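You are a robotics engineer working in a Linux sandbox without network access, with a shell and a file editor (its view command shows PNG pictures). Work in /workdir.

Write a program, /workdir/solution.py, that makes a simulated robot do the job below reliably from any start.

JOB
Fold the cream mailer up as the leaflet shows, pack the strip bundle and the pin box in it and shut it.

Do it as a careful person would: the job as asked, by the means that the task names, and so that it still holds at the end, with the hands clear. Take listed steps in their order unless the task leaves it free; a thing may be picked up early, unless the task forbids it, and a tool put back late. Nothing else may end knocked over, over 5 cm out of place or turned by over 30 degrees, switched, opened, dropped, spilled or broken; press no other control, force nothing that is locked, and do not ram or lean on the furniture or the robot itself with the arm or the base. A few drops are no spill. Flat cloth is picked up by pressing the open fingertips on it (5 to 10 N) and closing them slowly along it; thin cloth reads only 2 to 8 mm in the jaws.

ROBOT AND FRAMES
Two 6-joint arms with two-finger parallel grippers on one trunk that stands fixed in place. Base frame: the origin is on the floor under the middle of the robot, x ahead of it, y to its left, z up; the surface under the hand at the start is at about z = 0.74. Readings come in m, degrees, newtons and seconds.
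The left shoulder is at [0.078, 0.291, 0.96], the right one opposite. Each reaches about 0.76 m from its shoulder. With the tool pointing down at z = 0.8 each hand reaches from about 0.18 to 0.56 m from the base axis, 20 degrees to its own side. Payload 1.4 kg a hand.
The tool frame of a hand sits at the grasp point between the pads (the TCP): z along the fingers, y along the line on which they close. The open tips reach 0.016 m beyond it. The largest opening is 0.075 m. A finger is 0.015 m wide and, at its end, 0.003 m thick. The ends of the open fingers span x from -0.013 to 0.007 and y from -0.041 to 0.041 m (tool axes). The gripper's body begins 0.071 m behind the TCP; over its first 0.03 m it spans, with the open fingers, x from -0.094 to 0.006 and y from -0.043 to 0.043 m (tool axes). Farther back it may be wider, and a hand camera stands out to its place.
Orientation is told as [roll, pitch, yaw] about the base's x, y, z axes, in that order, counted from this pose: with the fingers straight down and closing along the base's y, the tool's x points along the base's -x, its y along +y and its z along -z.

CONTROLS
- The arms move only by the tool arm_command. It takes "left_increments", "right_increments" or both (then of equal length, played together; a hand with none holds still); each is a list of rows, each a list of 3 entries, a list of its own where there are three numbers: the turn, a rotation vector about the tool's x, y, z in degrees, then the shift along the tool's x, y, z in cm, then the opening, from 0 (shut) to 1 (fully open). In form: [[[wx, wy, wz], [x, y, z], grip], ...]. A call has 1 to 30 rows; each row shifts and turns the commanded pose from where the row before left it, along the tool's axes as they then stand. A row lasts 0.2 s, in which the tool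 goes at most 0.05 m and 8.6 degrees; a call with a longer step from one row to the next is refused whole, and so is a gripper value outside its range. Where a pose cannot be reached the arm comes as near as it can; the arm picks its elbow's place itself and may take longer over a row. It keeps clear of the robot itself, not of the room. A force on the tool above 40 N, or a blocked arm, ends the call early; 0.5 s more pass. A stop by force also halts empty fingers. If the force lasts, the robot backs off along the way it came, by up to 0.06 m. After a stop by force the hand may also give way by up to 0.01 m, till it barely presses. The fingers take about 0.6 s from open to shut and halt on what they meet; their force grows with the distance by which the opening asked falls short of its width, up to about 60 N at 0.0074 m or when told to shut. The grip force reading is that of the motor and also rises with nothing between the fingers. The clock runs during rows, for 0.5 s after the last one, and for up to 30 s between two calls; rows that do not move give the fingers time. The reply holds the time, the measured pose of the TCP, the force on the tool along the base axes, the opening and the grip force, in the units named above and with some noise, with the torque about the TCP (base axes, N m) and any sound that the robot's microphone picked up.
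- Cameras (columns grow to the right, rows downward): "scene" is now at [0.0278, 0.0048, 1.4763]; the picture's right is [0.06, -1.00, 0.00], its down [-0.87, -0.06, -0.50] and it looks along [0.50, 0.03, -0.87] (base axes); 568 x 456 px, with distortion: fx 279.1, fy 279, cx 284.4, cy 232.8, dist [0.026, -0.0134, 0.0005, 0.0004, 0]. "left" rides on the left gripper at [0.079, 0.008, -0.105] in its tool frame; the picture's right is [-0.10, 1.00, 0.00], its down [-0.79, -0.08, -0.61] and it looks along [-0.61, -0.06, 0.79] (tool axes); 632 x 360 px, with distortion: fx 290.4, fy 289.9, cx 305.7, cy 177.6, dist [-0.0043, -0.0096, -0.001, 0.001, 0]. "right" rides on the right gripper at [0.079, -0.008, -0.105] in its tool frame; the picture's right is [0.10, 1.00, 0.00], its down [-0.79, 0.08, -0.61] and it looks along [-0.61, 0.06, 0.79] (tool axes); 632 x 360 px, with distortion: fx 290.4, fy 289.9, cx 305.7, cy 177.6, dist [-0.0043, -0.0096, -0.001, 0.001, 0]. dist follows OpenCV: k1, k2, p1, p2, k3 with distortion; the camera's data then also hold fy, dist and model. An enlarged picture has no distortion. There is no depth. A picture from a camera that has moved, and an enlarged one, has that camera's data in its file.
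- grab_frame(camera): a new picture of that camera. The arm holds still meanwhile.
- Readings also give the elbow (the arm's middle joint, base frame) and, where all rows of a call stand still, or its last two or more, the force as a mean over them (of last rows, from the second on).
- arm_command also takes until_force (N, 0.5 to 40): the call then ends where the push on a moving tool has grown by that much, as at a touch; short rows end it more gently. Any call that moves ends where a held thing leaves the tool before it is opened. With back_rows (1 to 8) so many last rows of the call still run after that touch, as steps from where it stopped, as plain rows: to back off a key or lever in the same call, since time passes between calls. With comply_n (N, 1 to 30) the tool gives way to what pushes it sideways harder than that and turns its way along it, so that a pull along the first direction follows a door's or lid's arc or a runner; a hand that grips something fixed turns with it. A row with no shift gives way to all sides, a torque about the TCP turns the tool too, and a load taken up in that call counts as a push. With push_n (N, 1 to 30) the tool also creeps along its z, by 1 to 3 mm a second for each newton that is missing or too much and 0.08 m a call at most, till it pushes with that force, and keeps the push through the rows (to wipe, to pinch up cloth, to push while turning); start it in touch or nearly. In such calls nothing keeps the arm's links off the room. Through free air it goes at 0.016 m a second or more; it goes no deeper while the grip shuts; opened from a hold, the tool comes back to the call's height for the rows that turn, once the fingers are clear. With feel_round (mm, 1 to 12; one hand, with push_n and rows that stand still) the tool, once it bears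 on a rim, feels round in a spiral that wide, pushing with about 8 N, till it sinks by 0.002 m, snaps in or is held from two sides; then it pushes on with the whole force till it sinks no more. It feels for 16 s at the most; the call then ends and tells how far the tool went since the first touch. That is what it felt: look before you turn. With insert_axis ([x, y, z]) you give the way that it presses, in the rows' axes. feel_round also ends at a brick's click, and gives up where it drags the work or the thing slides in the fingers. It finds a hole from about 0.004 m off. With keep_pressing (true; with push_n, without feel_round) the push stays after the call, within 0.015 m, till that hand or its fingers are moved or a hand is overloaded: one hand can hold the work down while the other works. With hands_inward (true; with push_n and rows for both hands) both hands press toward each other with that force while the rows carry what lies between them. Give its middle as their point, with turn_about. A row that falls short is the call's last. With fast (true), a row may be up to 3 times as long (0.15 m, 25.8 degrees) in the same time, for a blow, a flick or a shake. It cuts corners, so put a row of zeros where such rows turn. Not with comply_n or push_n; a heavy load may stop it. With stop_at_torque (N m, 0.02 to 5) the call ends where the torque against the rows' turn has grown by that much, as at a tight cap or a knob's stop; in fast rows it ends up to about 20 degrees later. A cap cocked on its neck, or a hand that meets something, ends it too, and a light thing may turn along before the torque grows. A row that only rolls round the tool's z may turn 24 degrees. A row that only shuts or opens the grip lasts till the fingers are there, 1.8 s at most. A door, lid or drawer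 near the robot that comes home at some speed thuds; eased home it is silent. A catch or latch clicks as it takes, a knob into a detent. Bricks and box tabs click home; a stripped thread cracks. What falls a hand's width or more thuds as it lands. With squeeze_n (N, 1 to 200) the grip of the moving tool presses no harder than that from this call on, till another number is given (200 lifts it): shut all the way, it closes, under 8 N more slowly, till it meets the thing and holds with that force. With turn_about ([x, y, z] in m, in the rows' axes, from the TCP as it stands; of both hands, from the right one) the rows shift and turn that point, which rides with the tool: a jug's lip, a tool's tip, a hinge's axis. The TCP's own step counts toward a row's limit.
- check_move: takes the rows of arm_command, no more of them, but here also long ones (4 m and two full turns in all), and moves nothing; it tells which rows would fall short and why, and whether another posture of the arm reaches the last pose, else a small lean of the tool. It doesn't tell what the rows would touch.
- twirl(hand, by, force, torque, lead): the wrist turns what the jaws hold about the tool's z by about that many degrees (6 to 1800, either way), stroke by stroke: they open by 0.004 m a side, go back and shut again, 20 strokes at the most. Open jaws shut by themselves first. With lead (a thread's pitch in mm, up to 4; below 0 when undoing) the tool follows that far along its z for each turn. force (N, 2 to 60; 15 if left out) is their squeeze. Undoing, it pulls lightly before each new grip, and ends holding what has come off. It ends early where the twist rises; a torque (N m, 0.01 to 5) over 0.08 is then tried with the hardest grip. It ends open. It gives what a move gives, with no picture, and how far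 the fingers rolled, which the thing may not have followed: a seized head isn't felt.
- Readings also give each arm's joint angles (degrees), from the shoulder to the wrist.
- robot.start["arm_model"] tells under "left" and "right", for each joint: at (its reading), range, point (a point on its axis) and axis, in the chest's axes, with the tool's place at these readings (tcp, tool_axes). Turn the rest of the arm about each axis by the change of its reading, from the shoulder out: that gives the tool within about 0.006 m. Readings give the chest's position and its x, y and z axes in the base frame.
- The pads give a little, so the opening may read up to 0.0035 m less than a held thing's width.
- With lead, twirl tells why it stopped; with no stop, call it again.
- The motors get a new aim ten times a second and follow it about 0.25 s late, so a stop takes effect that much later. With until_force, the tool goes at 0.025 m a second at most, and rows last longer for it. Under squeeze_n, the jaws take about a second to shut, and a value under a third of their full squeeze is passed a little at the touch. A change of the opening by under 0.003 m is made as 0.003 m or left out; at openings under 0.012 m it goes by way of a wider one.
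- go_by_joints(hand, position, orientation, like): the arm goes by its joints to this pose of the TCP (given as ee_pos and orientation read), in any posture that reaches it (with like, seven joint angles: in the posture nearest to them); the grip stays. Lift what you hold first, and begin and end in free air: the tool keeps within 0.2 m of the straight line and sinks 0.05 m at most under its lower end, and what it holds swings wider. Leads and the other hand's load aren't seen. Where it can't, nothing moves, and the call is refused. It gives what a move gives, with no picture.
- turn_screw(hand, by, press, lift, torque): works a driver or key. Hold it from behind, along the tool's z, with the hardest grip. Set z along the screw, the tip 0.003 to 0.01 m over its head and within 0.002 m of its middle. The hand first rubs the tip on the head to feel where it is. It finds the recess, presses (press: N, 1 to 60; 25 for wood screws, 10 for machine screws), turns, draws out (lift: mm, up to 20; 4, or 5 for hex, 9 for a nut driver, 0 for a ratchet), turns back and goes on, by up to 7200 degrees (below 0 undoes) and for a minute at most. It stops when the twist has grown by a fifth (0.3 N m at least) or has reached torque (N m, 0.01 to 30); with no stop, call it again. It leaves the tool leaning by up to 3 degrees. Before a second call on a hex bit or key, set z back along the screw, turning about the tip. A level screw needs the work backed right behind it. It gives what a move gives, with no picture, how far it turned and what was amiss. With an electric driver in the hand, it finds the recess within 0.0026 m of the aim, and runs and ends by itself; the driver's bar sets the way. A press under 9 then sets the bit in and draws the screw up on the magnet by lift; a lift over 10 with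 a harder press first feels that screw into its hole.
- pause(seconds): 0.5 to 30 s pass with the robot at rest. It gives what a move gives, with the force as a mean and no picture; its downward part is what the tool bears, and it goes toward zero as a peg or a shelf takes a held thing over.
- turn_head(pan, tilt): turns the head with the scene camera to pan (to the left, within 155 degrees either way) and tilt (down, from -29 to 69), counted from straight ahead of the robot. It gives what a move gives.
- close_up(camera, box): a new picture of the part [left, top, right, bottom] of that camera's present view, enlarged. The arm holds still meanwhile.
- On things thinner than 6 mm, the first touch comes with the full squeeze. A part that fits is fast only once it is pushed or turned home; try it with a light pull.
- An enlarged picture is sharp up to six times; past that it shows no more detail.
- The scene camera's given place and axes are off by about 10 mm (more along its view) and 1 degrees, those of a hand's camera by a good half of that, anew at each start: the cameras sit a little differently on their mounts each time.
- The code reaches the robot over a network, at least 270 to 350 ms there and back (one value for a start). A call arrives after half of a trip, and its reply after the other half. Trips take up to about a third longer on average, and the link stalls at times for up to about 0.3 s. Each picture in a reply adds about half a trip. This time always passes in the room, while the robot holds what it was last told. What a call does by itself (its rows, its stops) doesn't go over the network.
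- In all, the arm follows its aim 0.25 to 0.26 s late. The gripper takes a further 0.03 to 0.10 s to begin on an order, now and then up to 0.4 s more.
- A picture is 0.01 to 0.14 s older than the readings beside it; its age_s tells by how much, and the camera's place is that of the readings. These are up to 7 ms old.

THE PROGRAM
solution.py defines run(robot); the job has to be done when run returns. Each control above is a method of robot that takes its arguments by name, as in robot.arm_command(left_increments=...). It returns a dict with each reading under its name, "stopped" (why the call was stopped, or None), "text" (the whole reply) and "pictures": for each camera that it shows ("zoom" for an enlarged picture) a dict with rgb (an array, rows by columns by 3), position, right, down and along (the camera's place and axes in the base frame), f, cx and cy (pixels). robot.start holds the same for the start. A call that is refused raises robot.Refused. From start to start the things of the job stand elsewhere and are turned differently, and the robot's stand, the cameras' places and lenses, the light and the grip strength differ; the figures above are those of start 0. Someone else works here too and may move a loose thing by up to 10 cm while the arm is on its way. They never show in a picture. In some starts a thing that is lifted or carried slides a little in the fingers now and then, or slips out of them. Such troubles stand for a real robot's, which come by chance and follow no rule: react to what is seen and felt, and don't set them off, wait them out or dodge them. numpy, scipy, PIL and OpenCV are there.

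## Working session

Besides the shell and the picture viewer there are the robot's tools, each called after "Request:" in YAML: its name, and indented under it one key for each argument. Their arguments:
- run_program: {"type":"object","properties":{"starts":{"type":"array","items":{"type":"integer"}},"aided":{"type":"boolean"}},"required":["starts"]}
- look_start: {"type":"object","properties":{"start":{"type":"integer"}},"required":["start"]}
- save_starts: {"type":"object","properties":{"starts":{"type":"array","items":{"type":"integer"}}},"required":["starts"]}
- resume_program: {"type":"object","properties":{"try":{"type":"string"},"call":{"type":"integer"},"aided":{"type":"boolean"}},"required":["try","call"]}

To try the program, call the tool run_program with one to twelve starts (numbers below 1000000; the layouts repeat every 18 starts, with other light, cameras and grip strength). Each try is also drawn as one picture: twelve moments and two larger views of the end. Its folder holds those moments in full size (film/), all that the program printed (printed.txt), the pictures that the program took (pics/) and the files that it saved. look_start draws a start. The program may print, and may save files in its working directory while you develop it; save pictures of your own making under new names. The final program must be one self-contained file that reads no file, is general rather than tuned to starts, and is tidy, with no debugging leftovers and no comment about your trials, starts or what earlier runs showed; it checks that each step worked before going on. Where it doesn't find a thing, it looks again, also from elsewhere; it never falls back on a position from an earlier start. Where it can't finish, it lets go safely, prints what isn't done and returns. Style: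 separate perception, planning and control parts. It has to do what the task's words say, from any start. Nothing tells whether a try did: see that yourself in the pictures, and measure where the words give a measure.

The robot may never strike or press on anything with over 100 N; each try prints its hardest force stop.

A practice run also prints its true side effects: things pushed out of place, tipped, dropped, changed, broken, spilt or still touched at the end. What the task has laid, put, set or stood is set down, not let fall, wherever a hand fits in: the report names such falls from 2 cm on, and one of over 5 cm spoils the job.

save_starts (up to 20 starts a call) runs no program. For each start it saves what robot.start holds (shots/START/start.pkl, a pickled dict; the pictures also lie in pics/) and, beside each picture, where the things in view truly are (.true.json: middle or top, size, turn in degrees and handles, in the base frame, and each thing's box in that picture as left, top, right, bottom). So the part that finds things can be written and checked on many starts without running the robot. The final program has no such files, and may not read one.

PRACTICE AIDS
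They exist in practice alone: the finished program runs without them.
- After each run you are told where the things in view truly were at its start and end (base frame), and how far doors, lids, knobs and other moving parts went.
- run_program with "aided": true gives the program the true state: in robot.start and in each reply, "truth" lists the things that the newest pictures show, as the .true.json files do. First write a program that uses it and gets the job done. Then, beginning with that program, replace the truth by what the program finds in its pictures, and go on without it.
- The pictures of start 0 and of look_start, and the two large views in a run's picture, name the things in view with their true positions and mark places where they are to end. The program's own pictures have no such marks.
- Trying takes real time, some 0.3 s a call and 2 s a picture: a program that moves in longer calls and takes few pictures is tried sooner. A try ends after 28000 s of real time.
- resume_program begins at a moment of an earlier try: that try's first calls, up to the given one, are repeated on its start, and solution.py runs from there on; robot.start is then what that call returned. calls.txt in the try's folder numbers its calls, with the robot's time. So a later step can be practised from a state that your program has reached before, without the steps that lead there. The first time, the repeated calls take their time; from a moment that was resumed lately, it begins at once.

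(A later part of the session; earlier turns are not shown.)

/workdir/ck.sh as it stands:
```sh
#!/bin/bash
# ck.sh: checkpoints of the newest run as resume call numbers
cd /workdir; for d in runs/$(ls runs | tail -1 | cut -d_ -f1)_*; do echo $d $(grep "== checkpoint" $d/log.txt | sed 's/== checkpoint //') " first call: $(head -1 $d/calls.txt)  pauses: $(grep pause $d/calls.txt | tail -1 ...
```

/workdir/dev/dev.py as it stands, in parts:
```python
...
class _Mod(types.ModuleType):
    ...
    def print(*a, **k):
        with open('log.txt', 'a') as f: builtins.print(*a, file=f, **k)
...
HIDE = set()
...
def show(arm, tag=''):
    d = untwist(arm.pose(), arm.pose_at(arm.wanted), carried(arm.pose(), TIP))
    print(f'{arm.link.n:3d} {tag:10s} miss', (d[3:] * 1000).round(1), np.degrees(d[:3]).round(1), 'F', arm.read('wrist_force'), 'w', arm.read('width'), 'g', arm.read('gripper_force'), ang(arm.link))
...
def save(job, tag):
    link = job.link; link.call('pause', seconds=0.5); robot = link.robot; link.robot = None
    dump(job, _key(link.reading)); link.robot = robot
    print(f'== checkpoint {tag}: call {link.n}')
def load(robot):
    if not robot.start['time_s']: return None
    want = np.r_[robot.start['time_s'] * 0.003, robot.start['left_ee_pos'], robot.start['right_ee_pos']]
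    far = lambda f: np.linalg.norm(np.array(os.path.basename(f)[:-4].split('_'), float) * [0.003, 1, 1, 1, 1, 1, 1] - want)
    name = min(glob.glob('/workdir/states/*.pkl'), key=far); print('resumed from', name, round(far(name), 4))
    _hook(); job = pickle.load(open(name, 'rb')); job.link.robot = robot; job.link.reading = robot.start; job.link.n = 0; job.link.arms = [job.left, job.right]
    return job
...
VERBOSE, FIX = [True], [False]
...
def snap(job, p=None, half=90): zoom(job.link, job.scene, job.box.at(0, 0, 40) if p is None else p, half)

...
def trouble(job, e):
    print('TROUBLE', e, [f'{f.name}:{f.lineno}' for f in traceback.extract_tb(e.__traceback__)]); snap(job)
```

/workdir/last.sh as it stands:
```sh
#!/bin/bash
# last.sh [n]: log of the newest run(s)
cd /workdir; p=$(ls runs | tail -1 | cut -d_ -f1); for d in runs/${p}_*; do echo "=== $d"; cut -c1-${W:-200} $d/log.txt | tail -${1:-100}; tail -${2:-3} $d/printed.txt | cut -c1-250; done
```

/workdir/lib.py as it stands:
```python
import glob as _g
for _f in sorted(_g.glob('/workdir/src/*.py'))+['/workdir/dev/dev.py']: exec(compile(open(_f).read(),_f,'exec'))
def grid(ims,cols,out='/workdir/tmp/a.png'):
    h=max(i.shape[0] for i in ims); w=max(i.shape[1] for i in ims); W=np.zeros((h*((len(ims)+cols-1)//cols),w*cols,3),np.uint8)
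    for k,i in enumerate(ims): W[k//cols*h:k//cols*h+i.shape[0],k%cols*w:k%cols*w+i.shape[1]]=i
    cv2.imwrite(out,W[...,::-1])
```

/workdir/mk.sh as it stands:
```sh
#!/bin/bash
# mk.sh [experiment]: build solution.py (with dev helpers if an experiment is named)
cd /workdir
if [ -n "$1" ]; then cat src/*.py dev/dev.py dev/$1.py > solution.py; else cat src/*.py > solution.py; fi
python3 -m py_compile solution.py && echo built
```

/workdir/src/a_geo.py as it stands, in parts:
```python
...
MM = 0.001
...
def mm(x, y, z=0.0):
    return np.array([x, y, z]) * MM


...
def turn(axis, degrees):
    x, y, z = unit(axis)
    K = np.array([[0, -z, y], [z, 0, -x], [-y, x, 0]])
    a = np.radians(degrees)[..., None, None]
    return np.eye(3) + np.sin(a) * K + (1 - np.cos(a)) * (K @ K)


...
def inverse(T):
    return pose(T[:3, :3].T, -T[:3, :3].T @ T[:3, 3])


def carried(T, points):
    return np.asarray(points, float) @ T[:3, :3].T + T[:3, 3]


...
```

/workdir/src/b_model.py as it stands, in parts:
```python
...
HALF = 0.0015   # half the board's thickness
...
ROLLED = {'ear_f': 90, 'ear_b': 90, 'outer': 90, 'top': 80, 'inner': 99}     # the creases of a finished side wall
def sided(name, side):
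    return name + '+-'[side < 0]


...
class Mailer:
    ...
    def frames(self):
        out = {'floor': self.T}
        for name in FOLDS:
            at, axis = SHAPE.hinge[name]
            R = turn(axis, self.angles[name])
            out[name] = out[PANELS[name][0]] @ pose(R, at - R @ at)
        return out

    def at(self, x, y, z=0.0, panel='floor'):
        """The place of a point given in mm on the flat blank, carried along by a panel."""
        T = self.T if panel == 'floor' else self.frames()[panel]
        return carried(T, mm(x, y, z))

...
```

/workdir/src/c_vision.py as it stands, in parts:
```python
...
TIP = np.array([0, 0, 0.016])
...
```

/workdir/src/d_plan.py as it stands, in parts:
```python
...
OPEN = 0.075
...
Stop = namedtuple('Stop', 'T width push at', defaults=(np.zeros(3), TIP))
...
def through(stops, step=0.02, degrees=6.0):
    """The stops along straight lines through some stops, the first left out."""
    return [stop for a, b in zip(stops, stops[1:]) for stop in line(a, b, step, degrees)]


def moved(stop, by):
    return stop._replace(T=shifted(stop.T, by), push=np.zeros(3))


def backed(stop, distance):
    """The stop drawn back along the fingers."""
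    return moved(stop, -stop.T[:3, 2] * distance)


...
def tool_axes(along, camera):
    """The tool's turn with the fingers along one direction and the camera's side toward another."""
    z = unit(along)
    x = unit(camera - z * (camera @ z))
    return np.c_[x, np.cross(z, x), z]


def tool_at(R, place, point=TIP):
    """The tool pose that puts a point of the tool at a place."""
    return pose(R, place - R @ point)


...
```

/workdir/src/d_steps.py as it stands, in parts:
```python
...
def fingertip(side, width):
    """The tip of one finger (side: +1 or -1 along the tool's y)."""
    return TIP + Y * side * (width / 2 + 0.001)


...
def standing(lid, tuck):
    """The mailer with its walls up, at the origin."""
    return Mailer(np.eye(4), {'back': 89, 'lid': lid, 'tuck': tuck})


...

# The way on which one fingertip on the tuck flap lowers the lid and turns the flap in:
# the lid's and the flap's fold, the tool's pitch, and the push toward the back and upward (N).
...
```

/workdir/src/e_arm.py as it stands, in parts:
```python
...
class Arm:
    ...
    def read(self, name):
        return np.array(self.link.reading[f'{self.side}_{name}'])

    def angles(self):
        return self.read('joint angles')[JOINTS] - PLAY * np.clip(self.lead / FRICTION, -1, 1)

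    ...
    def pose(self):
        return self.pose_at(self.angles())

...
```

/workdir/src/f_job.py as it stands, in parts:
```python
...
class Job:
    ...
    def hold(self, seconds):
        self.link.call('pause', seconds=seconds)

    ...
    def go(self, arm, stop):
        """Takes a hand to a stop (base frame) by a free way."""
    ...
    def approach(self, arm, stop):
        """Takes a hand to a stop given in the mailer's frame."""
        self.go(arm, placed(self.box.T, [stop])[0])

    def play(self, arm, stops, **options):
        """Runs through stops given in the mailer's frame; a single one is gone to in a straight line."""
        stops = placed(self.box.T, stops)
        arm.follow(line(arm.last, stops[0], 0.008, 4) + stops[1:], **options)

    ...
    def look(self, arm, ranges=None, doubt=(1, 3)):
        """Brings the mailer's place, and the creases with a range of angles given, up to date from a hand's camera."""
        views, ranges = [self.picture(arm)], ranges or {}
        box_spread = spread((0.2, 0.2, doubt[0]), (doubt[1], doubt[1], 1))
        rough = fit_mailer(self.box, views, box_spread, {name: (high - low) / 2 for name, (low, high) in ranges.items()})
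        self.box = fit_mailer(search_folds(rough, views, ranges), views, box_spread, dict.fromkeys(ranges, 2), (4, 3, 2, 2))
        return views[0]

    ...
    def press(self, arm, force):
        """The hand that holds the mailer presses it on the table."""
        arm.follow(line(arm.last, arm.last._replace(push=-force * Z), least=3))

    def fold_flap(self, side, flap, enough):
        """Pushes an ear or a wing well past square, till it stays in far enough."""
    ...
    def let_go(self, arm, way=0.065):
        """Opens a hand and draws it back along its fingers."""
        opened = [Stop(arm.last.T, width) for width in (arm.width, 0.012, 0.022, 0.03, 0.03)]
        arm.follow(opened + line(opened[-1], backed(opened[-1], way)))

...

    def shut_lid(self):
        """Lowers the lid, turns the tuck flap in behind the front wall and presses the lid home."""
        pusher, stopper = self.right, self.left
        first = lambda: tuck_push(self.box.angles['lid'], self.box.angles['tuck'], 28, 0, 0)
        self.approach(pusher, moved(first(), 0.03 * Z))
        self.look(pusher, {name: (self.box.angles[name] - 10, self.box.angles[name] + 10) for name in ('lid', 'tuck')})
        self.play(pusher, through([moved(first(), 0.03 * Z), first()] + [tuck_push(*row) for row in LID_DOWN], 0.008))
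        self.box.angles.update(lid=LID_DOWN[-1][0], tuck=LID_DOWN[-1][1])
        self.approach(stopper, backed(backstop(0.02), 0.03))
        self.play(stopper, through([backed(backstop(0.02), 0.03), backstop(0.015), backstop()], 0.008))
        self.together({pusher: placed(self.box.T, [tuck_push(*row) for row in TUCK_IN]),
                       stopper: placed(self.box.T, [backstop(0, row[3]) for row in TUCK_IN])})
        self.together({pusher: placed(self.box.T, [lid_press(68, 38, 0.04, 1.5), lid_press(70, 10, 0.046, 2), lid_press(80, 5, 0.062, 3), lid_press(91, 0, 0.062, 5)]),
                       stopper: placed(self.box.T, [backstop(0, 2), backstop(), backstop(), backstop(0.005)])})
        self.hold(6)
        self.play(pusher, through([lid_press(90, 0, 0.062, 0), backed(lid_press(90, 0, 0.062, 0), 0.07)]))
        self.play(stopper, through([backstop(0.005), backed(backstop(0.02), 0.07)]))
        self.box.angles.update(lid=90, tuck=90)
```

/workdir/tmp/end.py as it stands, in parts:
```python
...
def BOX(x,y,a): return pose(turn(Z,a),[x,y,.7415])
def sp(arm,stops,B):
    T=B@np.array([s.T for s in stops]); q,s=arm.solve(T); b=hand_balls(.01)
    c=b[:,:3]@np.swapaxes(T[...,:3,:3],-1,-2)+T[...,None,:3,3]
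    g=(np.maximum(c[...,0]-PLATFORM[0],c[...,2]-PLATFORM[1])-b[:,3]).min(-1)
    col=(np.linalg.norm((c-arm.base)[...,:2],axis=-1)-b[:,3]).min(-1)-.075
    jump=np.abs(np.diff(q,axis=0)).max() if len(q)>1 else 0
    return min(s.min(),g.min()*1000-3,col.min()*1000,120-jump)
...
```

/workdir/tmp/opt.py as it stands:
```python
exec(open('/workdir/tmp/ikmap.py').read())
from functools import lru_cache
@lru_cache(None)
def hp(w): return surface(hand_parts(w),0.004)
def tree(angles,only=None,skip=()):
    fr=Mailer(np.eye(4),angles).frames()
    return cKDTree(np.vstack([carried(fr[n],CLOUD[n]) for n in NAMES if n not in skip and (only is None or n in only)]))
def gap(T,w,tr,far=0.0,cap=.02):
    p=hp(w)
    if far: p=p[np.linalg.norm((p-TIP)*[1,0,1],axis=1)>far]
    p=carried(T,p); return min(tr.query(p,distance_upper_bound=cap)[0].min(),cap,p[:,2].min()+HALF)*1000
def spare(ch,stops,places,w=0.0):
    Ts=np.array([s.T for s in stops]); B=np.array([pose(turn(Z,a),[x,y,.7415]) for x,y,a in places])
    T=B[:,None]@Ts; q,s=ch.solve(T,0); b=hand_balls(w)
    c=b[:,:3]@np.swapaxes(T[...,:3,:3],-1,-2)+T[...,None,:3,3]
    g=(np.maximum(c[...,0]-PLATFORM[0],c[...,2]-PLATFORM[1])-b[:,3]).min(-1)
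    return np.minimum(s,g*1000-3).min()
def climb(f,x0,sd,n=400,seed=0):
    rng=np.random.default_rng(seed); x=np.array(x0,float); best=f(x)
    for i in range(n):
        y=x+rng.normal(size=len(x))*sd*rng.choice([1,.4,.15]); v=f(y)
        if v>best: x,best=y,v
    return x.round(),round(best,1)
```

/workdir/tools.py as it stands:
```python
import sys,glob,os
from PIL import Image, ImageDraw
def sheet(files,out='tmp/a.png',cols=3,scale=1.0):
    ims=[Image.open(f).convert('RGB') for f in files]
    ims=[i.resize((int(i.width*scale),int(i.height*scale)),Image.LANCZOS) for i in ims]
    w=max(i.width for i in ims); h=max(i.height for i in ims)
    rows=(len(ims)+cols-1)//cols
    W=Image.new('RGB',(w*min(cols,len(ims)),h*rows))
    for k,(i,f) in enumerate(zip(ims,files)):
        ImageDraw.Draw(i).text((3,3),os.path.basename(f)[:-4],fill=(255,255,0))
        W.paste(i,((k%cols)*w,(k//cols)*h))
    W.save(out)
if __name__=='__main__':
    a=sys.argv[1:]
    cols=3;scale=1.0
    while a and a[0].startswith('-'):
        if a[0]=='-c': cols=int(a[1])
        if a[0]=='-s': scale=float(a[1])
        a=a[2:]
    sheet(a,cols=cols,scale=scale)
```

```bash
cd /workdir && W=200 ./last.sh 70; ./ck.sh; d=runs/$(ls runs | tail -1); ls $d/pics | grep zoom.png | tr '\n' ' '
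```

```text
=== runs/056_start12
resumed from /workdir/states/457.2_0.4042_0.2856_0.7794_0.3898_0.1218_0.7813.pkl 0.0003
    look r [(0, 1)] [0. 0. 0. 0.] lid=-4(0) tuck=-3(1)
  8 r1211      miss [ 2.9  0.5 -0.1] [-0.1 -0.2 -0.3] F [-0.4 -3.6  0.3] w 0.0021 g 50.9 front=89 back=89 tuck=1 wing+=1 | [0.426, 0.198, 0.742] -101.0 t0
  9 r1216      miss [-0.9 -0.5  0.5] [-0.1 -0.1  0.1] F [-7.  -5.6  5.3] w 0.0021 g 50.8 front=89 back=87 lid=-10 tuck=103 wing+=1 | [0.427, 0.198, 0.742] -100.0 t0
 11 r1218      miss [1.3 1.2 1.3] [ 0.1 -0.8  0.1] F [-1.8 -1.2  0.3] w 0.0021 g 50.7 front=89 back=89 tuck=49 wing+=1 | [0.427, 0.199, 0.742] -100.0 t0
== checkpoint tuck: call 14
    look l [(15, 15)] [ 0.1   2.79  0.84 -0.34] wing-=52(-0) lid=0(-0)
 19 l1158      miss [3.4 0.2 1.8] [-0.3 -0.6  0.4] F [-3.2  1.2  0.4] w 0.0 g 38.9 front=90 back=89 lid=-1 tuck=50 wing+=1 wing-=144 | [0.434, 0.193, 0.742] -102.0 t0
 21 l1161      miss [-0.1  0.   0.3] [ 0.2  0.2 -0.3] F [-2.  -1.2 -2. ] w 0.0 g 39.2 back=89 lid=-1 tuck=49 wing+=1 wing-=84 | [0.434, 0.193, 0.742] -102.0 t0
    look l [(45, 60)] [-0.91  6.77 -6.7  -0.33] wing-=83(84) lid=1(-1)
 24 l1158      miss [2.7 0.1 1. ] [ 0.  -0.6  0.1] F [-3.3 -0.2  0.6] w 0.0 g 39.6 front=90 back=89 tuck=49 wing+=1 wing-=162 | [0.437, 0.191, 0.742] -102.0 t0
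 26 l1161      miss [-0.5  0.4  1.7] [ 0.2 -0.1 -0.1] F [-1.8 -2.2 -1.4] w 0.0 g 38.7 back=90 tuck=48 wing+=1 wing-=96 | [0.436, 0.192, 0.742] -102.0 t0
    look l [(46, 63)] [ 0.09  1.16 -1.69 -0.83] wing-=95(96) lid=0(-0)
    look l [(67, 123)] [ 0.6   3.14 -0.8  -0.11] lid=2(-0) tuck=44(48)
 34 l1211      miss [ 1.6  0.9 -1.4] [-0.1 -0.2  0.2] F [-2.  -1.8 -0.4] w 0.0021 g 51.0 back=90 tuck=48 wing+=1 wing-=96 | [0.435, 0.192, 0.742] -101.0 t0
== checkpoint swapped: call 35
    look r [(31, 78)] [-0.53 -0.19  3.18  0.17] wing+=4(1) lid=-0(-0)
 39 r1158      miss [ 14.8 -22.7  -6.2] [-2.  -0.3 -4.2] F [-3.9 -8.6  3.2] w 0.0 g 39.3 back=90 tuck=66 wing+=66 wing-=96 | [0.391, 0.216, 0.763] -99.0 t19
 41 r1161      miss [-0.9  0.4 -2.1] [ 0.1  0.  -0.1] F [ 3.9  2.4 -1.4] w 0.0 g 39.0 lid=-2 tuck=58 wing+=37 wing-=96 | [0.396, 0.194, 0.753] -102.0 t11
    look r [(12, 60)] [-0.65 -0.81 -2.9   0.87] wing+=18(37) lid=3(-2)
 44 r1158      miss [10.1 -4.7  4.5] [ 0.3 -1.  -1.6] F [-2.7 -2.9  1.3] w 0.0 g 39.0 front=90 back=90 lid=-2 tuck=58 wing+=37 wing-=96 | [0.397, 0.194, 0.753] -102.0 t11
 46 r1161      miss [-0.2  0.  -1.2] [ 0.   0.2 -0.1] F [ 2.6  2.4 -1.7] w 0.0 g 38.7 lid=-2 tuck=58 wing+=37 wing-=96 | [0.397, 0.194, 0.753] -102.0 t11
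    look r [(20, 55)] [-0.06 -3.86 -0.88 -1.26] wing+=67(37) lid=3(-2)
 49 r1158      miss [11.4 -6.9  5.3] [ 0.5 -1.1 -2.1] F [-3.7 -2.8  1.4] w 0.0 g 39.0 front=90 back=90 lid=-2 tuck=58 wing+=37 wing-=96 | [0.398, 0.194, 0.753] -102.0 t10
 51 r1161      miss [-0.8  0.8 -0.5] [-0.1  0.   0.1] F [ 2.7  3.4 -2.8] w 0.0 g 38.9 lid=-2 tuck=58 wing+=37 wing-=96 | [0.399, 0.194, 0.752] -102.0 t10
TROUBLE the flap wing+ does not stay in ['run:1354', 'fold_flap:1163']
runs/056_start12 tuck: call 14 swapped: call 35  first call: 1 2.2 s arm_command  pauses: 161 168 172 185 195 199 205 210 220 225 230 235 
241_zoom.png 247_zoom.png 253_zoom.png 259_zoom.png 264_zoom.png 265_zoom.png 270_zoom.png 275_zoom.png 281_zoom.png 286_zoom.png 291_zoom.png 
```

```bash
cd /workdir && d=runs/056_start12/pics; python3 tools.py -c 3 -s 0.8 $d/247_zoom.png $d/264_zoom.png $d/270_zoom.png $d/275_zoom.png $d/281_zoom.png $d/291_zoom.png
```

```text
(no output)
```

View /workdir/tmp/a.png

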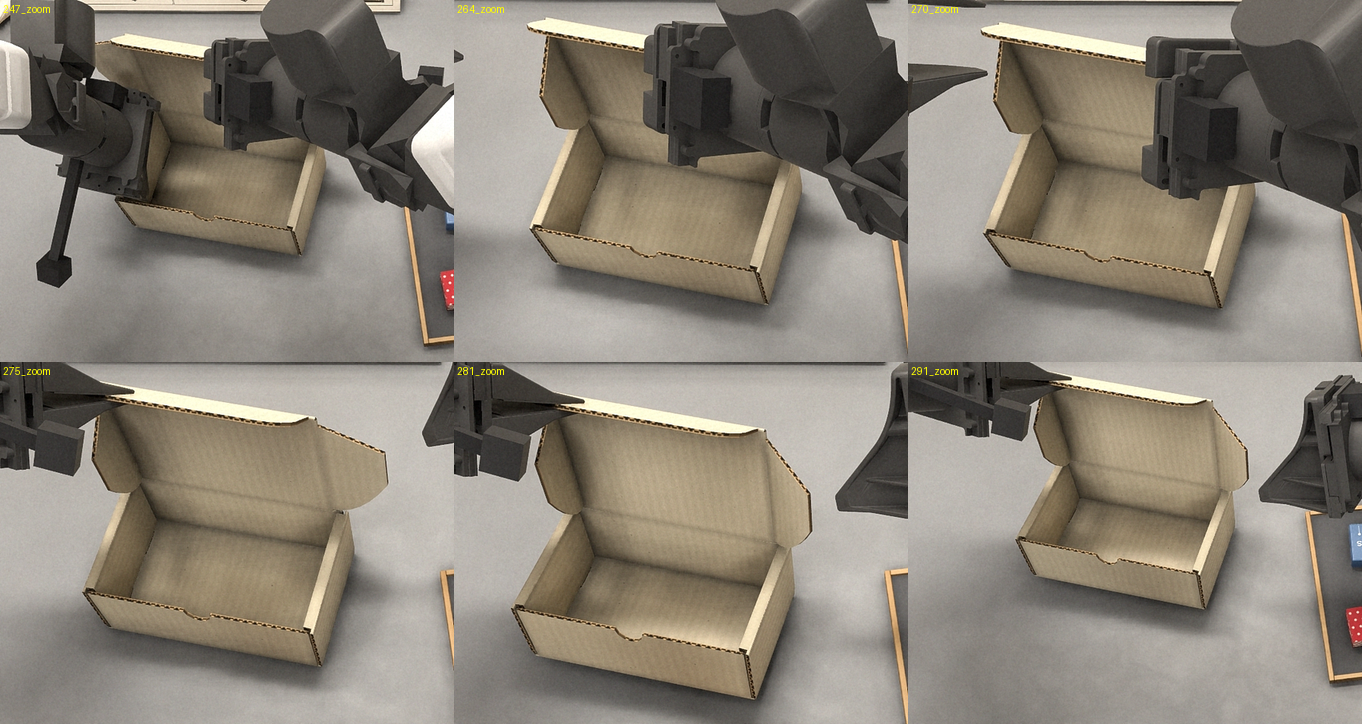

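```bash
cd /workdir && cat > dev/e28.py <<'E'
def run(robot):
    job=load(robot); L,R,link=job.left,job.right,job.link; VERBOSE[0]=True; FIX[0]=True
    HIDE.update(sided(n,s) for n in ROLLED for s in (1,-1))
    try:
        job.press(L,6); show(L)
        job.fold_flap(1,'wing',86); snap(job)
        job.let_go(L,.045); save(job,'wings'); VERBOSE[0]=2
        job.shut_lid(); snap(job); show(L)
    except Trouble as e: trouble(job,e)
E
./mk.sh e28
```

```text
built
```

Request:
resume_program:
  try: "056_start12"
  call: 220
  aided: true

```text
start 12: the program ran to its end; ended at 617 s after 38 calls; force stops 0; side effects: none; picture: runs/057_start12/film.png
truly, at the start (base frame, m): cream mailer middle [0.396, 0.21, 0.741], turned 9.0 degrees; strip bundle middle [0.318, -0.092, 0.756], turned 101.0 degrees; cream mailer inside top [0.396, 0.214, 0.743], turned 9.0 degrees; pin box middle [0.406, -0.074, 0.756], turned 94.0 degrees; cream mailer left back ear middle [0.27, 0.276, 0.741], turned to 0.0 degrees (shut 90.0, open 0.0); cream mailer left outer wall middle [0.275, 0.191, 0.741], turned to -0.0 degrees (shut 90.0, open 0.0); cream mailer back wall middle [0.383, 0.295, 0.741], turned to -0.0 degrees (shut 90.0, open 0.0); cream mailer left wall top middle [0.242, 0.186, 0.741], turned to 0.0 degrees (shut 90.0, open 0.0); cream mailer left lid wing middle [0.267, 0.363, 0.741], turned to 0.0 degrees (shut 90.0, open 0.0); cream mailer left inner wall middle [0.21, 0.181, 0.741], turned to 0.0 degrees (shut 90.0, open 0.0); cream mailer lid middle [0.37, 0.378, 0.741], turned to -0.0 degrees (shut 90.0, open 0.0); cream mailer left front ear middle [0.296, 0.108, 0.741], turned to -0.0 degrees (shut 90.0, open 0.0); cream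 mailer front wall middle [0.41, 0.125, 0.741], turned to 0.0 degrees (shut 90.0, open 0.0); cream mailer right back ear middle [0.496, 0.311, 0.741], turned to 0.0 degrees (shut 90.0, open 0.0); cream mailer tuck flap middle [0.357, 0.458, 0.741], turned to -0.0 degrees (shut 90.0, open 0.0); cream mailer right lid wing middle [0.472, 0.395, 0.741], turned to 0.0 degrees (shut 90.0, open 0.0)
truly, at the end (base frame, m): cream mailer middle [0.44, 0.186, 0.741], turned -79.0 degrees; strip bundle middle [0.318, -0.092, 0.756], turned 101.0 degrees; cream mailer inside top [0.444, 0.187, 0.743], turned -79.0 degrees; pin box middle [0.406, -0.074, 0.756], turned 94.0 degrees; cream mailer back wall middle [0.495, 0.196, 0.771], turned to 91.1 degrees (shut 90.0, open 0.0); cream mailer lid middle [0.492, 0.196, 0.855], turned to 1.3 degrees (shut 90.0, open 0.0); cream mailer front wall middle [0.384, 0.175, 0.771], turned to 89.5 degrees (shut 90.0, open 0.0); cream mailer right back ear middle [0.487, 0.103, 0.769], turned to 89.5 degrees (shut 90.0, open 0.0); cream mailer left lid wing middle [0.456, 0.27, 0.855], turned to 95.8 degrees (shut 90.0, open 0.0); cream mailer right wall top middle [0.457, 0.097, 0.801], turned to 80.5 degrees (shut 90.0, open 0.0); cream mailer left inner wall middle [0.423, 0.271, 0.773], turned to 99.1 degrees (shut 90.0, open 0.0); cream mailer left wall top middle [0.423, 0.274, 0.801], turned to 80.1 degrees (shut 90.0, open 0.0); cream mailer right front ear middle [0.425, 0.091, 0.77], turned to 89.5 degrees (shut 90.0, open 0.0); cream mailer right lid wing middle [0.486, 0.114, 0.855], turned to 96.4 degrees (shut 90.0, open 0.0); cream mailer left outer wall middle [0.422, 0.278, 0.771], turned to 89.6 degrees (shut 90.0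, open 0.0); cream mailer right inner wall middle [0.456, 0.101, 0.773], turned to 98.7 degrees (shut 90.0, open 0.0)
truly, parts that move: cream mailer left back ear turns from 90 (shut) to 0 (open) degrees: 0 at the start, 0 to 89.5 on the way, 89.5 at the end; cream mailer left outer wall turns from 90 (shut) to 0 (open) degrees: -0 at the start, -0 to 90.2 on the way, 89.6 at the end; cream mailer back wall turns from 90 (shut) to 0 (open) degrees: -0 at the start, -0 to 91.3 on the way, 91.1 at the end; cream mailer left wall top turns from 90 (shut) to 0 (open) degrees: 0 at the start, 0 to 80.3 on the way, 80.1 at the end; cream mailer left lid wing turns from 90 (shut) to 0 (open) degrees: 0 at the start, -0.3 to 162.1 on the way, 95.8 at the end; cream mailer left inner wall turns from 90 (shut) to 0 (open) degrees: 0 at the start, 0 to 100.2 on the way, 99.1 at the end; cream mailer lid turns from 90 (shut) to 0 (open) degrees: -0 at the start, -9.6 to 11.7 on the way, 1.3 at the end; cream mailer left front ear turns from 90 (shut) to 0 (open) degrees: -0 at the start, -0 to 89.7 on the way, 89.5 at the end
```

```bash
cd /workdir && W=200 ./last.sh 70; ./ck.sh; d=runs/$(ls runs | tail -1); python3 tools.py -c 4 -s 0.6 $(ls $d/pics/*zoom.png | tail -12)
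```

```text
=== runs/057_start12
resumed from /workdir/states/546.2_0.4679_0.2386_0.9534_0.4179_0.1029_0.9685.pkl 0.0003
  1            miss [ 1.   0.9 -4.7] [0.4 0.2 0.2] F [-2.5 -0.1  4.5] w 0.0021 g 51.1 back=90 tuck=48 wing+=1 wing-=96 | [0.435, 0.192, 0.742] -101.0 t0
    look r [(31, 76)] [-0.41 -0.45  3.73 -0.34] wing+=4(1) lid=-0(-0)
  5 r1158      miss [ 7.1 -7.9 -1.9] [-0.6 -0.4 -1.5] F [-4.3 -4.8  0.6] w 0.0 g 38.8 front=90 back=90 tuck=48 wing+=164 wing-=96 | [0.435, 0.192, 0.742] -101.0 t0
  7 r1161      miss [-0.5  0.7 -1.3] [0.1 0.4 0.2] F [ 6.4  3.9 -3.2] w 0.0 g 39.5 tuck=48 wing+=97 wing-=96 | [0.435, 0.192, 0.742] -101.0 t0
    look r [(26, 71)] [0.67 1.67 2.48 0.34] wing+=75(97) lid=6(-0)
== checkpoint wings: call 12
    look r [(57, 64)] [-0.94  3.36  1.79  0.06] lid=-0(-0) tuck=48(48)
 16 r1227      miss [ 9.5 -0.9 11.6] [ 1.1 -1.7 -1.1] F [-0.1 -0.3  4.5] w 0.0458 g 0.5 front=90 back=91 lid=10 tuck=87 wing+=97 wing-=96 | [0.434, 0.192, 0.741] -101.0 t0
 19 l1230      miss [ 0.1 -0.7 -0.5] [-0.  -0.  -0.1] F [ 9.8  0.6 -2.2] w 0.0 g 38.3 front=90 back=91 lid=10 tuck=88 wing+=96 wing-=96 | [0.434, 0.192, 0.741] -101.0 t0
 21 togr       miss [15.5 -2.6 20.4] [ 1.6 -3.2 -2.1] F [-0.5  0.4  5.5] w 0.0458 g 1.5 front=90 back=91 lid=12 tuck=98 wing+=96 wing-=96 | [0.43, 0.192, 0.741] -98.0 t0
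 21 togl       miss [-3.5  2.1  2.4] [ 0.1  0.7 -0.3] F [12.2  1.1 -0.7] w 0.0 g 37.7 front=90 back=91 lid=12 tuck=98 wing+=96 wing-=96 | [0.43, 0.192, 0.741] -98.0 t0
 23 togr       miss [20.8 -5.3 40. ] [ 3.8 -5.8 -3.2] F [-3.6 -1.   4.7] w 0.0458 g 1.7 front=90 back=91 lid=4 tuck=91 wing+=96 wing-=96 | [0.426, 0.186, 0.741] -91.0 t0
 23 togl       miss [-13.7   1.7   0.7] [ 0.3  3.  -0.6] F [-0.5 -0.5  0.4] w 0.0 g 37.8 front=90 back=91 lid=4 tuck=91 wing+=96 wing-=96 | [0.426, 0.186, 0.741] -91.0 t0
 25 togr       miss [26.6 -9.5 55.6] [ 5.1 -7.4 -4.9] F [-2.2 -3.2  7.9] w 0.0458 g 1.2 front=90 back=91 lid=3 tuck=91 wing+=96 wing-=96 | [0.426, 0.186, 0.741] -90.0 t0
 25 togl       miss [-13.2   1.5   0.7] [ 0.2  2.9 -0.5] F [ 2.6 -0.1 -0.4] w 0.0 g 38.1 front=90 back=91 lid=3 tuck=91 wing+=96 wing-=96 | [0.426, 0.186, 0.741] -90.0 t0
 27 togr       miss [ 27.9 -10.9  67.6] [ 6.8 -8.6 -5.5] F [-2.7 -1.3  7.9] w 0.0462 g 2.0 front=90 back=91 lid=3 tuck=98 wing+=96 wing-=96 | [0.426, 0.186, 0.741] -90.0 t0
 27 togl       miss [-12.9   2.7   1.9] [ 0.4  2.9 -0.5] F [ 8.   1.7 -1.2] w 0.0 g 37.8 front=90 back=91 lid=3 tuck=98 wing+=96 wing-=96 | [0.426, 0.186, 0.741] -90.0 t0
 29 togr       miss [ 3.6  6.6 24.6] [ 2.2 -0.8 -0. ] F [-2.6 -2.3  2.2] w 0.0395 g 0.0 front=90 back=91 lid=2 tuck=61 wing+=96 wing-=96 | [0.44, 0.186, 0.741] -79.0 t0
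 29 togl       miss [-8.9  3.   3. ] [ 0.4  1.8 -0.7] F [-2.1  0.3  0.5] w 0.0 g 38.1 front=90 back=91 lid=2 tuck=61 wing+=96 wing-=96 | [0.44, 0.186, 0.741] -79.0 t0
 31 togr       miss [ -8.3 -10.3 -17.1] [-2.7  2.4 -0.2] F [-0.9 -1.5 -0.2] w 0.0458 g 0.1 front=90 back=91 lid=2 wing-=96 | [0.44, 0.186, 0.741] -79.0 t0
 31 togl       miss [-1.   2.5  0. ] [ 0.2 -0.3 -0.4] F [ 3.4  0.7 -0.1] w 0.0 g 37.9 front=90 back=91 lid=2 wing-=96 | [0.44, 0.186, 0.741] -79.0 t0
 33 togr       miss [-10.9 -14.9 -21.8] [-3.6  3.2 -0.4] F [-3.7 -5.5  0.8] w 0.0616 g 0.1 front=90 back=91 lid=2 wing+=96 wing-=96 | [0.44, 0.186, 0.741] -79.0 t0
 33 togl       miss [-1.   2.5  0. ] [ 0.2 -0.3 -0.4] F [2.9 0.6 0. ] w 0.0 g 38.6 front=90 back=91 lid=2 wing+=96 wing-=96 | [0.44, 0.186, 0.741] -79.0 t0
 35 togr       miss [-20.7 -30.2 -35.7] [-6.5  5.  -0.6] F [-2.  -1.7  1.8] w 0.0616 g 0.1 front=90 back=91 lid=1 wing+=96 wing-=96 | [0.44, 0.186, 0.741] -79.0 t0
 35 togl       miss [-0.2  1.8 -0.8] [ 0.4 -0.4  0. ] F [-10.7  -0.4   1.6] w 0.0 g 37.9 front=90 back=91 lid=1 wing+=96 wing-=96 | [0.44, 0.186, 0.741] -79.0 t0
 37 r1236      miss [-1.5 -0.  -3.3] [-0.3  0.2  0.1] F [ 5.1  7.  -1.5] w 0.0616 g 0.1 front=90 back=91 lid=1 tuck=61 wing+=96 wing-=96 | [0.44, 0.186, 0.741] -79.0 t0
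TROUBLE the left arm does not reach ['run:1352', 'shut_lid:1237', '_shown:1305', 'play:1019', 'follow:921', 'orders:914']
runs/057_start12 wings: call 12  first call: 1 2.2 s arm_command  pauses: 161 168 172 185 195 199 205 210 220 226 232 256 
```

View /workdir/tmp/a.png

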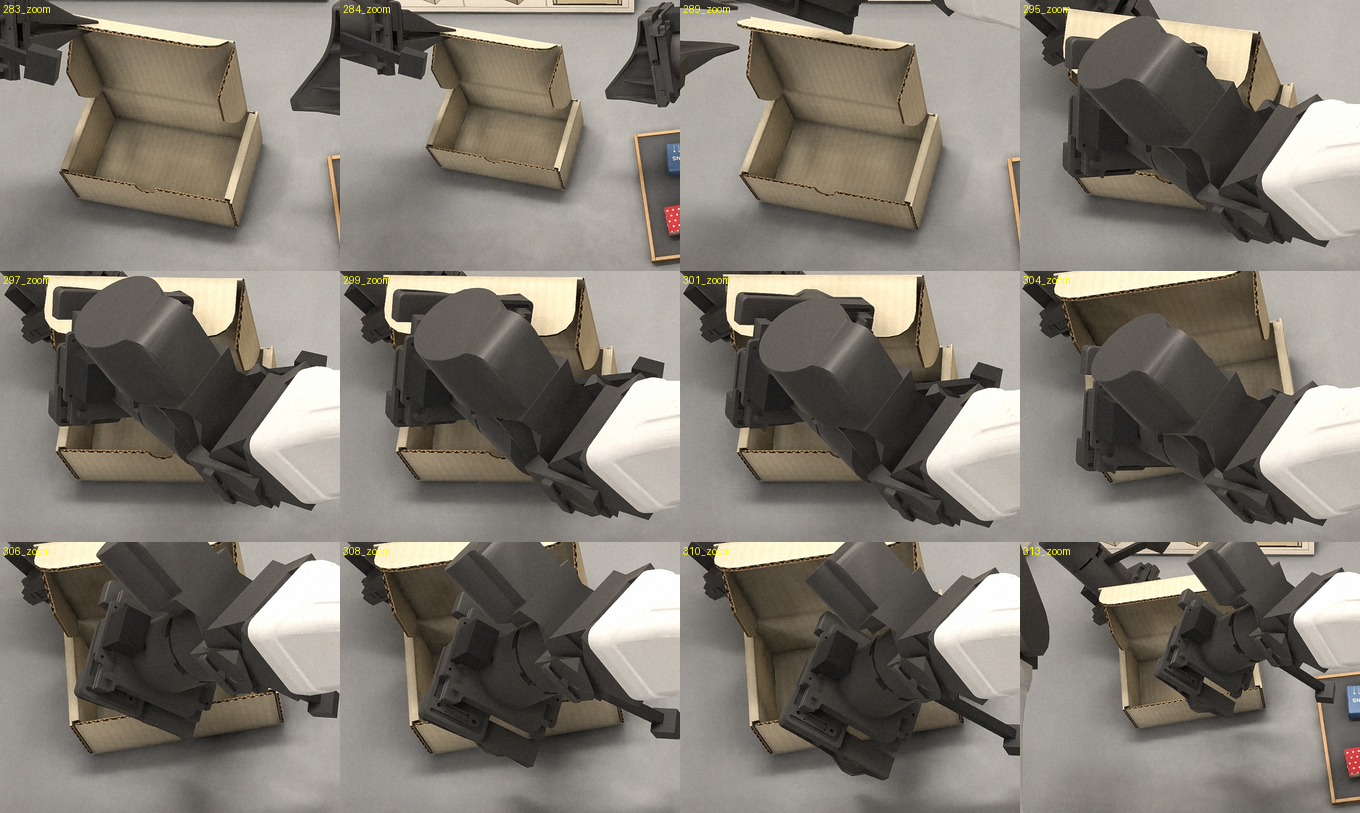

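```bash
cd /workdir
cat > tmp/q.py <<'E'
from lib import *
exec(open('tmp/end.py').read())
def rp(lid,tuck,pitch,tilt,cam,gap=0,x=0):
    box=standing(lid,tuck); Rr=turn(X,pitch)@turn(Y,tilt)@tool_axes(-Z,cam*X)
    front=box.at(x,258,-1.5,'tuck'); F=box.frames()['lid']
    width=(carried(inverse(F),front)[2]+HALF+gap)/abs(Rr[:,1]@F[:3,2])
    return Stop(tool_at(Rr,front,TIP+cam*Y*width/2),width)
def course(tilt,cam,rel,endrel):
    return [moved(rp(0,55,rel,tilt,cam,.008),.03*Z),rp(0,90,rel,tilt,cam)]+[rp(l,122,l+rel+(endrel-rel)*l/68,tilt,cam) for l in (0,20,40,55,68)]
print([round(s.width*1000) for s in course(0,1,-15,-15)], tool_axes(-Z,X)[:,1])
for arm,tilts in ((L,(0,-15,-30,-45)),(R,(30,40,50))):
  for tilt in tilts:
    for cam in (1,-1):
      print(arm.side,tilt,cam,[[round(sp(arm,course(tilt,cam,-12,-20),BOX(x,y,a))) for x in (.40,.43,.46)] for y,a in ((.2,-100),(.2,-90),(.14,-100),(.14,-85))])
E
PYTHONPATH=. python3 tmp/q.py
```

```text
Traceback (most recent call last):
  File "/workdir/tmp/q.py", line 1, in <module>
    from lib import *
  File "/workdir/lib.py", line 2, in <module>
    for _f in sorted(_g.glob('/workdir/src/*.py'))+['/workdir/dev/dev.py']: exec(compile(open(_f).read(),_f,'exec'))
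                                                                            ~~~~^^^^^^^^^^^^^^^^^^^^^^^^^^^^^^^^^^^^
  File "/workdir/src/a_geo.py", line 5, in <module>
    import cv2
ModuleNotFoundError: No module named 'cv2'
```

```bash
cd /workdir && echo $PYTHONPATH; python3 tmp/q.py
```

```text
[37, 35, 31, 31, 31, 31, 31] [ 0. -1.  0.]
left 0 1 [[-16, -28, -42], [-13, -29, -35], [-24, -28, -53], [-14, -28, -38]]
left 0 -1 [[-19, -28, -47], [-21, -27, -50], [-28, -42, -66], [-27, -43, -68]]
left -15 1 [[-13, -28, -36], [-6, -15, -26], [-13, -26, -41], [-1, -9, -23]]
left -15 -1 [[-17, -28, -45], [-13, -26, -40], [-26, -33, -58], [-13, -22, -47]]
left -30 1 [[-11, -25, -30], [-2, -8, -25], [-7, -19, -28], [8, 3, -5]]
left -30 -1 [[-17, -29, -43], [-8, -21, -29], [-16, -25, -49], [1, -10, -24]]
left -45 1 [[-11, -22, -31], [1, -5, -14], [-3, -12, -26], [15, 13, 7]]
left -45 -1 [[-18, -33, -40], [-5, -13, -25], [-11, -26, -39], [7, 5, -8]]
right 30 1 [[-94, -115, -136], [-117, -137, -159], [-59, -81, -103], [-92, -114, -137]]
right 30 -1 [[-33, -40, -63], [-49, -71, -95], [-28, -26, -34], [-33, -57, -82]]
right 40 1 [[-53, -74, -96], [-80, -101, -124], [-19, -42, -65], [-60, -84, -107]]
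right 40 -1 [[-36, -34, -32], [-24, -36, -61], [-31, -28, -26], [-12, -27, -53]]
right 50 1 [[-11, -33, -55], [-41, -63, -87], [22, -2, -26], [-26, -51, -76]]
right 50 -1 [[-42, -40, -38], [-30, -27, -27], [-36, -34, -32], [-16, -14, -24]]
```

```bash
cd /workdir && cat > tmp/q.py <<'E'
from lib import *
exec(open('tmp/end.py').read())
def rp(lid,tuck,pitch,tilt,cam,gap=0,x=0):
    box=standing(lid,tuck); Rr=turn(X,pitch)@turn(Y,tilt)@tool_axes(-Z,cam*X)
    front=box.at(x,258,-1.5,'tuck'); F=box.frames()['lid']
    width=(carried(inverse(F),front)[2]+HALF+gap)/abs(Rr[:,1]@F[:3,2])
    return Stop(tool_at(Rr,front,TIP+cam*Y*width/2),width)
def course(tilt,cam,x):
    return [moved(rp(0,55,0,tilt,cam,.008,x),.02*Z),rp(6,90,0,tilt,cam,0,x)]+[rp(l,122,p,tilt,cam,0,x) for l,p in ((10,0),(40,22),(68,44))]
for arm,tilts,x in ((L,(-15,-30,-45,-55),-20),(R,(45,55,62),20)):
  for tilt in tilts:
    for cam in ((1,-1) if arm is L else (1,)):
      print(arm.side,tilt,cam,*[[round(sp(arm,[s],BOX(*b))) for s in course(tilt,cam,x)] for b in ((.40,.2,-100),(.43,.2,-100),(.40,.17,-90),(.43,.17,-90),(.43,.14,-85))])
E
python3 tmp/q.py
```

```text
left -15 1 [8, 19, 24, 42, 17] [2, 15, 20, 41, 24] [14, 25, 25, 24, 10] [10, 22, 25, 24, 17] [14, 16, 16, 13, 13]
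left -15 -1 [7, 19, 23, 31, 11] [2, 15, 20, 30, 17] [11, 23, 27, 44, 14] [6, 19, 24, 47, 20] [7, 21, 25, 53, 25]
left -30 1 [6, 17, 21, 52, 27] [0, 13, 17, 51, 34] [18, 28, 31, 32, 15] [14, 25, 29, 32, 22] [21, 21, 21, 20, 18]
left -30 -1 [5, 16, 21, 20, 13] [-1, 12, 17, 20, 19] [15, 26, 31, 40, 9] [10, 23, 27, 39, 16] [16, 29, 33, 46, 17]
left -45 1 [1, 12, 16, 39, 29] [-5, 7, 11, 39, 29] [19, 29, 33, 40, 24] [15, 26, 30, 40, 31] [26, 26, 26, 25, 23]
left -45 -1 [-1, 10, 12, 6, 1] [-7, 6, 11, 7, 3] [16, 27, 31, 31, 10] [12, 24, 28, 31, 17] [24, 35, 40, 41, 15]
left -55 1 [-4, 6, 9, 32, 23] [-11, 1, 4, 32, 22] [18, 28, 31, 30, 25] [14, 24, 28, 30, 26] [29, 29, 29, 29, 29]
left -55 -1 [-8, 3, 2, -8, -19] [-14, -1, 3, -6, -15] [15, 24, 24, 23, 15] [11, 23, 25, 24, 21] [27, 34, 34, 37, 16]
right 45 1 [8, 34, 42, 79, 41] [-13, 14, 21, 76, 56] [1, 31, 39, 75, 45] [-21, 9, 17, 73, 57] [-20, 11, 20, 67, 53]
right 55 1 [46, 60, 61, 73, 35] [25, 51, 58, 76, 49] [35, 50, 50, 66, 42] [12, 41, 49, 64, 45] [9, 40, 43, 56, 43]
right 62 1 [56, 57, 57, 61, 37] [50, 55, 55, 64, 40] [44, 45, 45, 60, 33] [35, 44, 44, 58, 37] [30, 38, 38, 49, 36]
```

```bash
cd /workdir && python3 - <<'E'
s=open('src/d_steps.py').read()
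a=s.index("# The way on which one fingertip on the tuck flap")
s=s[:a]+'''# The jaws come down over the ridge between lid and tuck flap, fold the flap in by closing, and lower the lid with it:
# the lid's and the flap's fold, the tool's pitch, the rear finger's distance from the lid (mm) and the push down (N).
RIDGE_PINCH = [(2, 70, 0, 12, 2), (5, 90, 0, 6, 4), (8, 108, 0, 0, 5), (10, 122, 0, 0, 5)]
LID_DOWN = [(25, 122, 11, 0, 5), (40, 122, 22, 0, 4), (55, 122, 34, 0, 3), (69, 122, 44, 0, 3)]
# Then the rear fingertip alone presses the lid home: its fold, the tool's pitch, the opening (mm) and the push down (N).
LID_HOME = [(69, 40, 44, 2), (70, 25, 50, 2), (72, 10, 54, 2), (80, 5, 62, 3), (90, 0, 62, 5), (90, 0, 62, 9)]


def lid_tool(pitch):
    return turn(X, pitch) @ turn(Y, -20) @ tool_axes(-Z, X)


def ridge_pinch(lid, tuck, pitch, gap, force):
    box, R = standing(lid, tuck), lid_tool(pitch)
    face, on_tuck = box.frames()['lid'], box.at(-15, 258, -1.5, 'tuck')
    width = (carried(inverse(face), on_tuck)[2] + HALF + gap * MM) / abs(R[:, 1] @ face[:3, 2])
    at = TIP + mm(-5, 0) + Y * width / 2
    return Stop(tool_at(R, on_tuck, at), width, -force * Z, at)


def lid_press(lid, pitch, opening, force):
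    at = fingertip(-1, opening * MM) + mm(-5, 0)
    return Stop(tool_at(lid_tool(pitch), standing(lid, 90).at(-15, 195, -2, 'lid'), at), opening * MM, -force * Z, at)
'''
open('src/d_steps.py','w').write(s)
s=open('src/f_job.py').read()
a=s.index("    def shut_lid")
s=s[:a]+'''    def shut_lid(self):
        """Lowers the lid, turns the tuck flap in behind the front wall and presses the lid home."""
        arm = self.left
        first = lambda: ridge_pinch(self.box.angles['lid'], self.box.angles['tuck'], 0, 16, 0)
        self.approach(arm, moved(first(), 0.025 * Z))
        self.look(arm, {name: (self.box.angles[name] - 10, self.box.angles[name] + 10) for name in ('lid', 'tuck')})
        self.play(arm, [moved(first(), 0.025 * Z)])
        for row in [None] + RIDGE_PINCH + LID_DOWN:
            self.play(arm, [ridge_pinch(*row) if row else first()])
            snap(self, None, 60)
        for row in LID_HOME:
            self.play(arm, [lid_press(*row)])
            snap(self, None, 60)
        self.hold(8)
        self.play(arm, through([lid_press(90, 0, 62, 0), backed(lid_press(90, 0, 62, 0), 0.07)]))
        self.box.angles.update(lid=90, tuck=90)
'''
open('src/f_job.py','w').write(s)
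E
cat > dev/e28.py <<'E'
def run(robot):
    job=load(robot); L,R,link=job.left,job.right,job.link; VERBOSE[0]=True; FIX[0]=True
    HIDE.update(sided(n,s) for n in ROLLED for s in (1,-1))
    try:
        job.go(R,Stop(pose(tool_axes(-Z,-X),[.3,-.2,.95]),OPEN))
        job.shut_lid(); job.go(L,Stop(pose(tool_axes(-Z,-X),[.25,.42,.95]),OPEN)); snap(job); show(L)
        job.hold(20); snap(job,None,50); show(L)
    except Trouble as e: trouble(job,e)
E
./mk.sh e28
```

```text
built
```

Request:
resume_program:
  try: "057_start12"
  call: 232
  aided: true

```text
start 12: the program ran to its end; ended at 653 s after 41 calls; force stops 0; side effects: none; picture: runs/058_start12/film.png
truly, at the start (base frame, m): cream mailer middle [0.396, 0.21, 0.741], turned 9.0 degrees; strip bundle middle [0.318, -0.092, 0.756], turned 101.0 degrees; cream mailer inside top [0.396, 0.214, 0.743], turned 9.0 degrees; pin box middle [0.406, -0.074, 0.756], turned 94.0 degrees; cream mailer left back ear middle [0.27, 0.276, 0.741], turned to 0.0 degrees (shut 90.0, open 0.0); cream mailer left outer wall middle [0.275, 0.191, 0.741], turned to -0.0 degrees (shut 90.0, open 0.0); cream mailer back wall middle [0.383, 0.295, 0.741], turned to -0.0 degrees (shut 90.0, open 0.0); cream mailer left wall top middle [0.242, 0.186, 0.741], turned to 0.0 degrees (shut 90.0, open 0.0); cream mailer left lid wing middle [0.267, 0.363, 0.741], turned to 0.0 degrees (shut 90.0, open 0.0); cream mailer left inner wall middle [0.21, 0.181, 0.741], turned to 0.0 degrees (shut 90.0, open 0.0); cream mailer lid middle [0.37, 0.378, 0.741], turned to -0.0 degrees (shut 90.0, open 0.0); cream mailer left front ear middle [0.296, 0.108, 0.741], turned to -0.0 degrees (shut 90.0,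 open 0.0); cream mailer front wall middle [0.41, 0.125, 0.741], turned to 0.0 degrees (shut 90.0, open 0.0); cream mailer right back ear middle [0.496, 0.311, 0.741], turned to 0.0 degrees (shut 90.0, open 0.0); cream mailer tuck flap middle [0.357, 0.458, 0.741], turned to -0.0 degrees (shut 90.0, open 0.0); cream mailer right lid wing middle [0.472, 0.395, 0.741], turned to 0.0 degrees (shut 90.0, open 0.0)
truly, at the end (base frame, m): cream mailer middle [0.437, 0.193, 0.741], turned -101.0 degrees; strip bundle middle [0.318, -0.092, 0.756], turned 101.0 degrees; pin box middle [0.406, -0.074, 0.756], turned 94.0 degrees; black order tray middle [0.362, -0.085, 0.745], turned 98.0 degrees; cream mailer left front ear middle [0.423, 0.288, 0.77], turned to 89.5 degrees (shut 90.0, open 0.0); cream mailer left wall top middle [0.454, 0.282, 0.801], turned to 80.2 degrees (shut 90.0, open 0.0); cream mailer left outer wall middle [0.455, 0.285, 0.771], turned to 89.6 degrees (shut 90.0, open 0.0); cream mailer left inner wall middle [0.454, 0.278, 0.773], turned to 99.0 degrees (shut 90.0, open 0.0); cream mailer left lid wing middle [0.453, 0.271, 0.777], turned to 95.9 degrees (shut 90.0, open 0.0); cream mailer front wall middle [0.382, 0.204, 0.771], turned to 89.1 degrees (shut 90.0, open 0.0); cream mailer tuck flap middle [0.385, 0.203, 0.77], turned to 88.4 degrees (shut 90.0, open 0.0); cream mailer lid middle [0.438, 0.193, 0.798], turned to 91.1 degrees (shut 90.0, open 0.0); cream mailer right wall top middle [0.421, 0.105, 0.801], turned to 80.5 degrees (shut 90.0, open 0.0); cream mailer right outer wall middle [0.42, 0.101, 0.771], turned to 89.6 degrees (shut 90.0, open 0.0); cream mailer right front ear middle [0.389, 0.111, 0.77], turned to 89.5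 degrees (shut 90.0, open 0.0); cream mailer right inner wall middle [0.421, 0.108, 0.773], turned to 98.7 degrees (shut 90.0, open 0.0)
truly, parts that move: cream mailer left back ear turns from 90 (shut) to 0 (open) degrees: 0 at the start, 0 to 89.5 on the way, 89.5 at the end; cream mailer left outer wall turns from 90 (shut) to 0 (open) degrees: -0 at the start, -0 to 89.6 on the way, 89.6 at the end; cream mailer back wall turns from 90 (shut) to 0 (open) degrees: -0 at the start, -0 to 91.3 on the way, 91.3 at the end; cream mailer left wall top turns from 90 (shut) to 0 (open) degrees: 0 at the start, 0 to 80.2 on the way, 80.2 at the end; cream mailer left lid wing turns from 90 (shut) to 0 (open) degrees: 0 at the start, 0 to 96 on the way, 95.9 at the end; cream mailer left inner wall turns from 90 (shut) to 0 (open) degrees: 0 at the start, 0 to 99.1 on the way, 99 at the end; cream mailer lid turns from 90 (shut) to 0 (open) degrees: -0 at the start, -0.3 to 91.1 on the way, 91.1 at the end; cream mailer left front ear turns from 90 (shut) to 0 (open) degrees: -0 at the start, -0 to 89.5 on the way, 89.5 at the end
```

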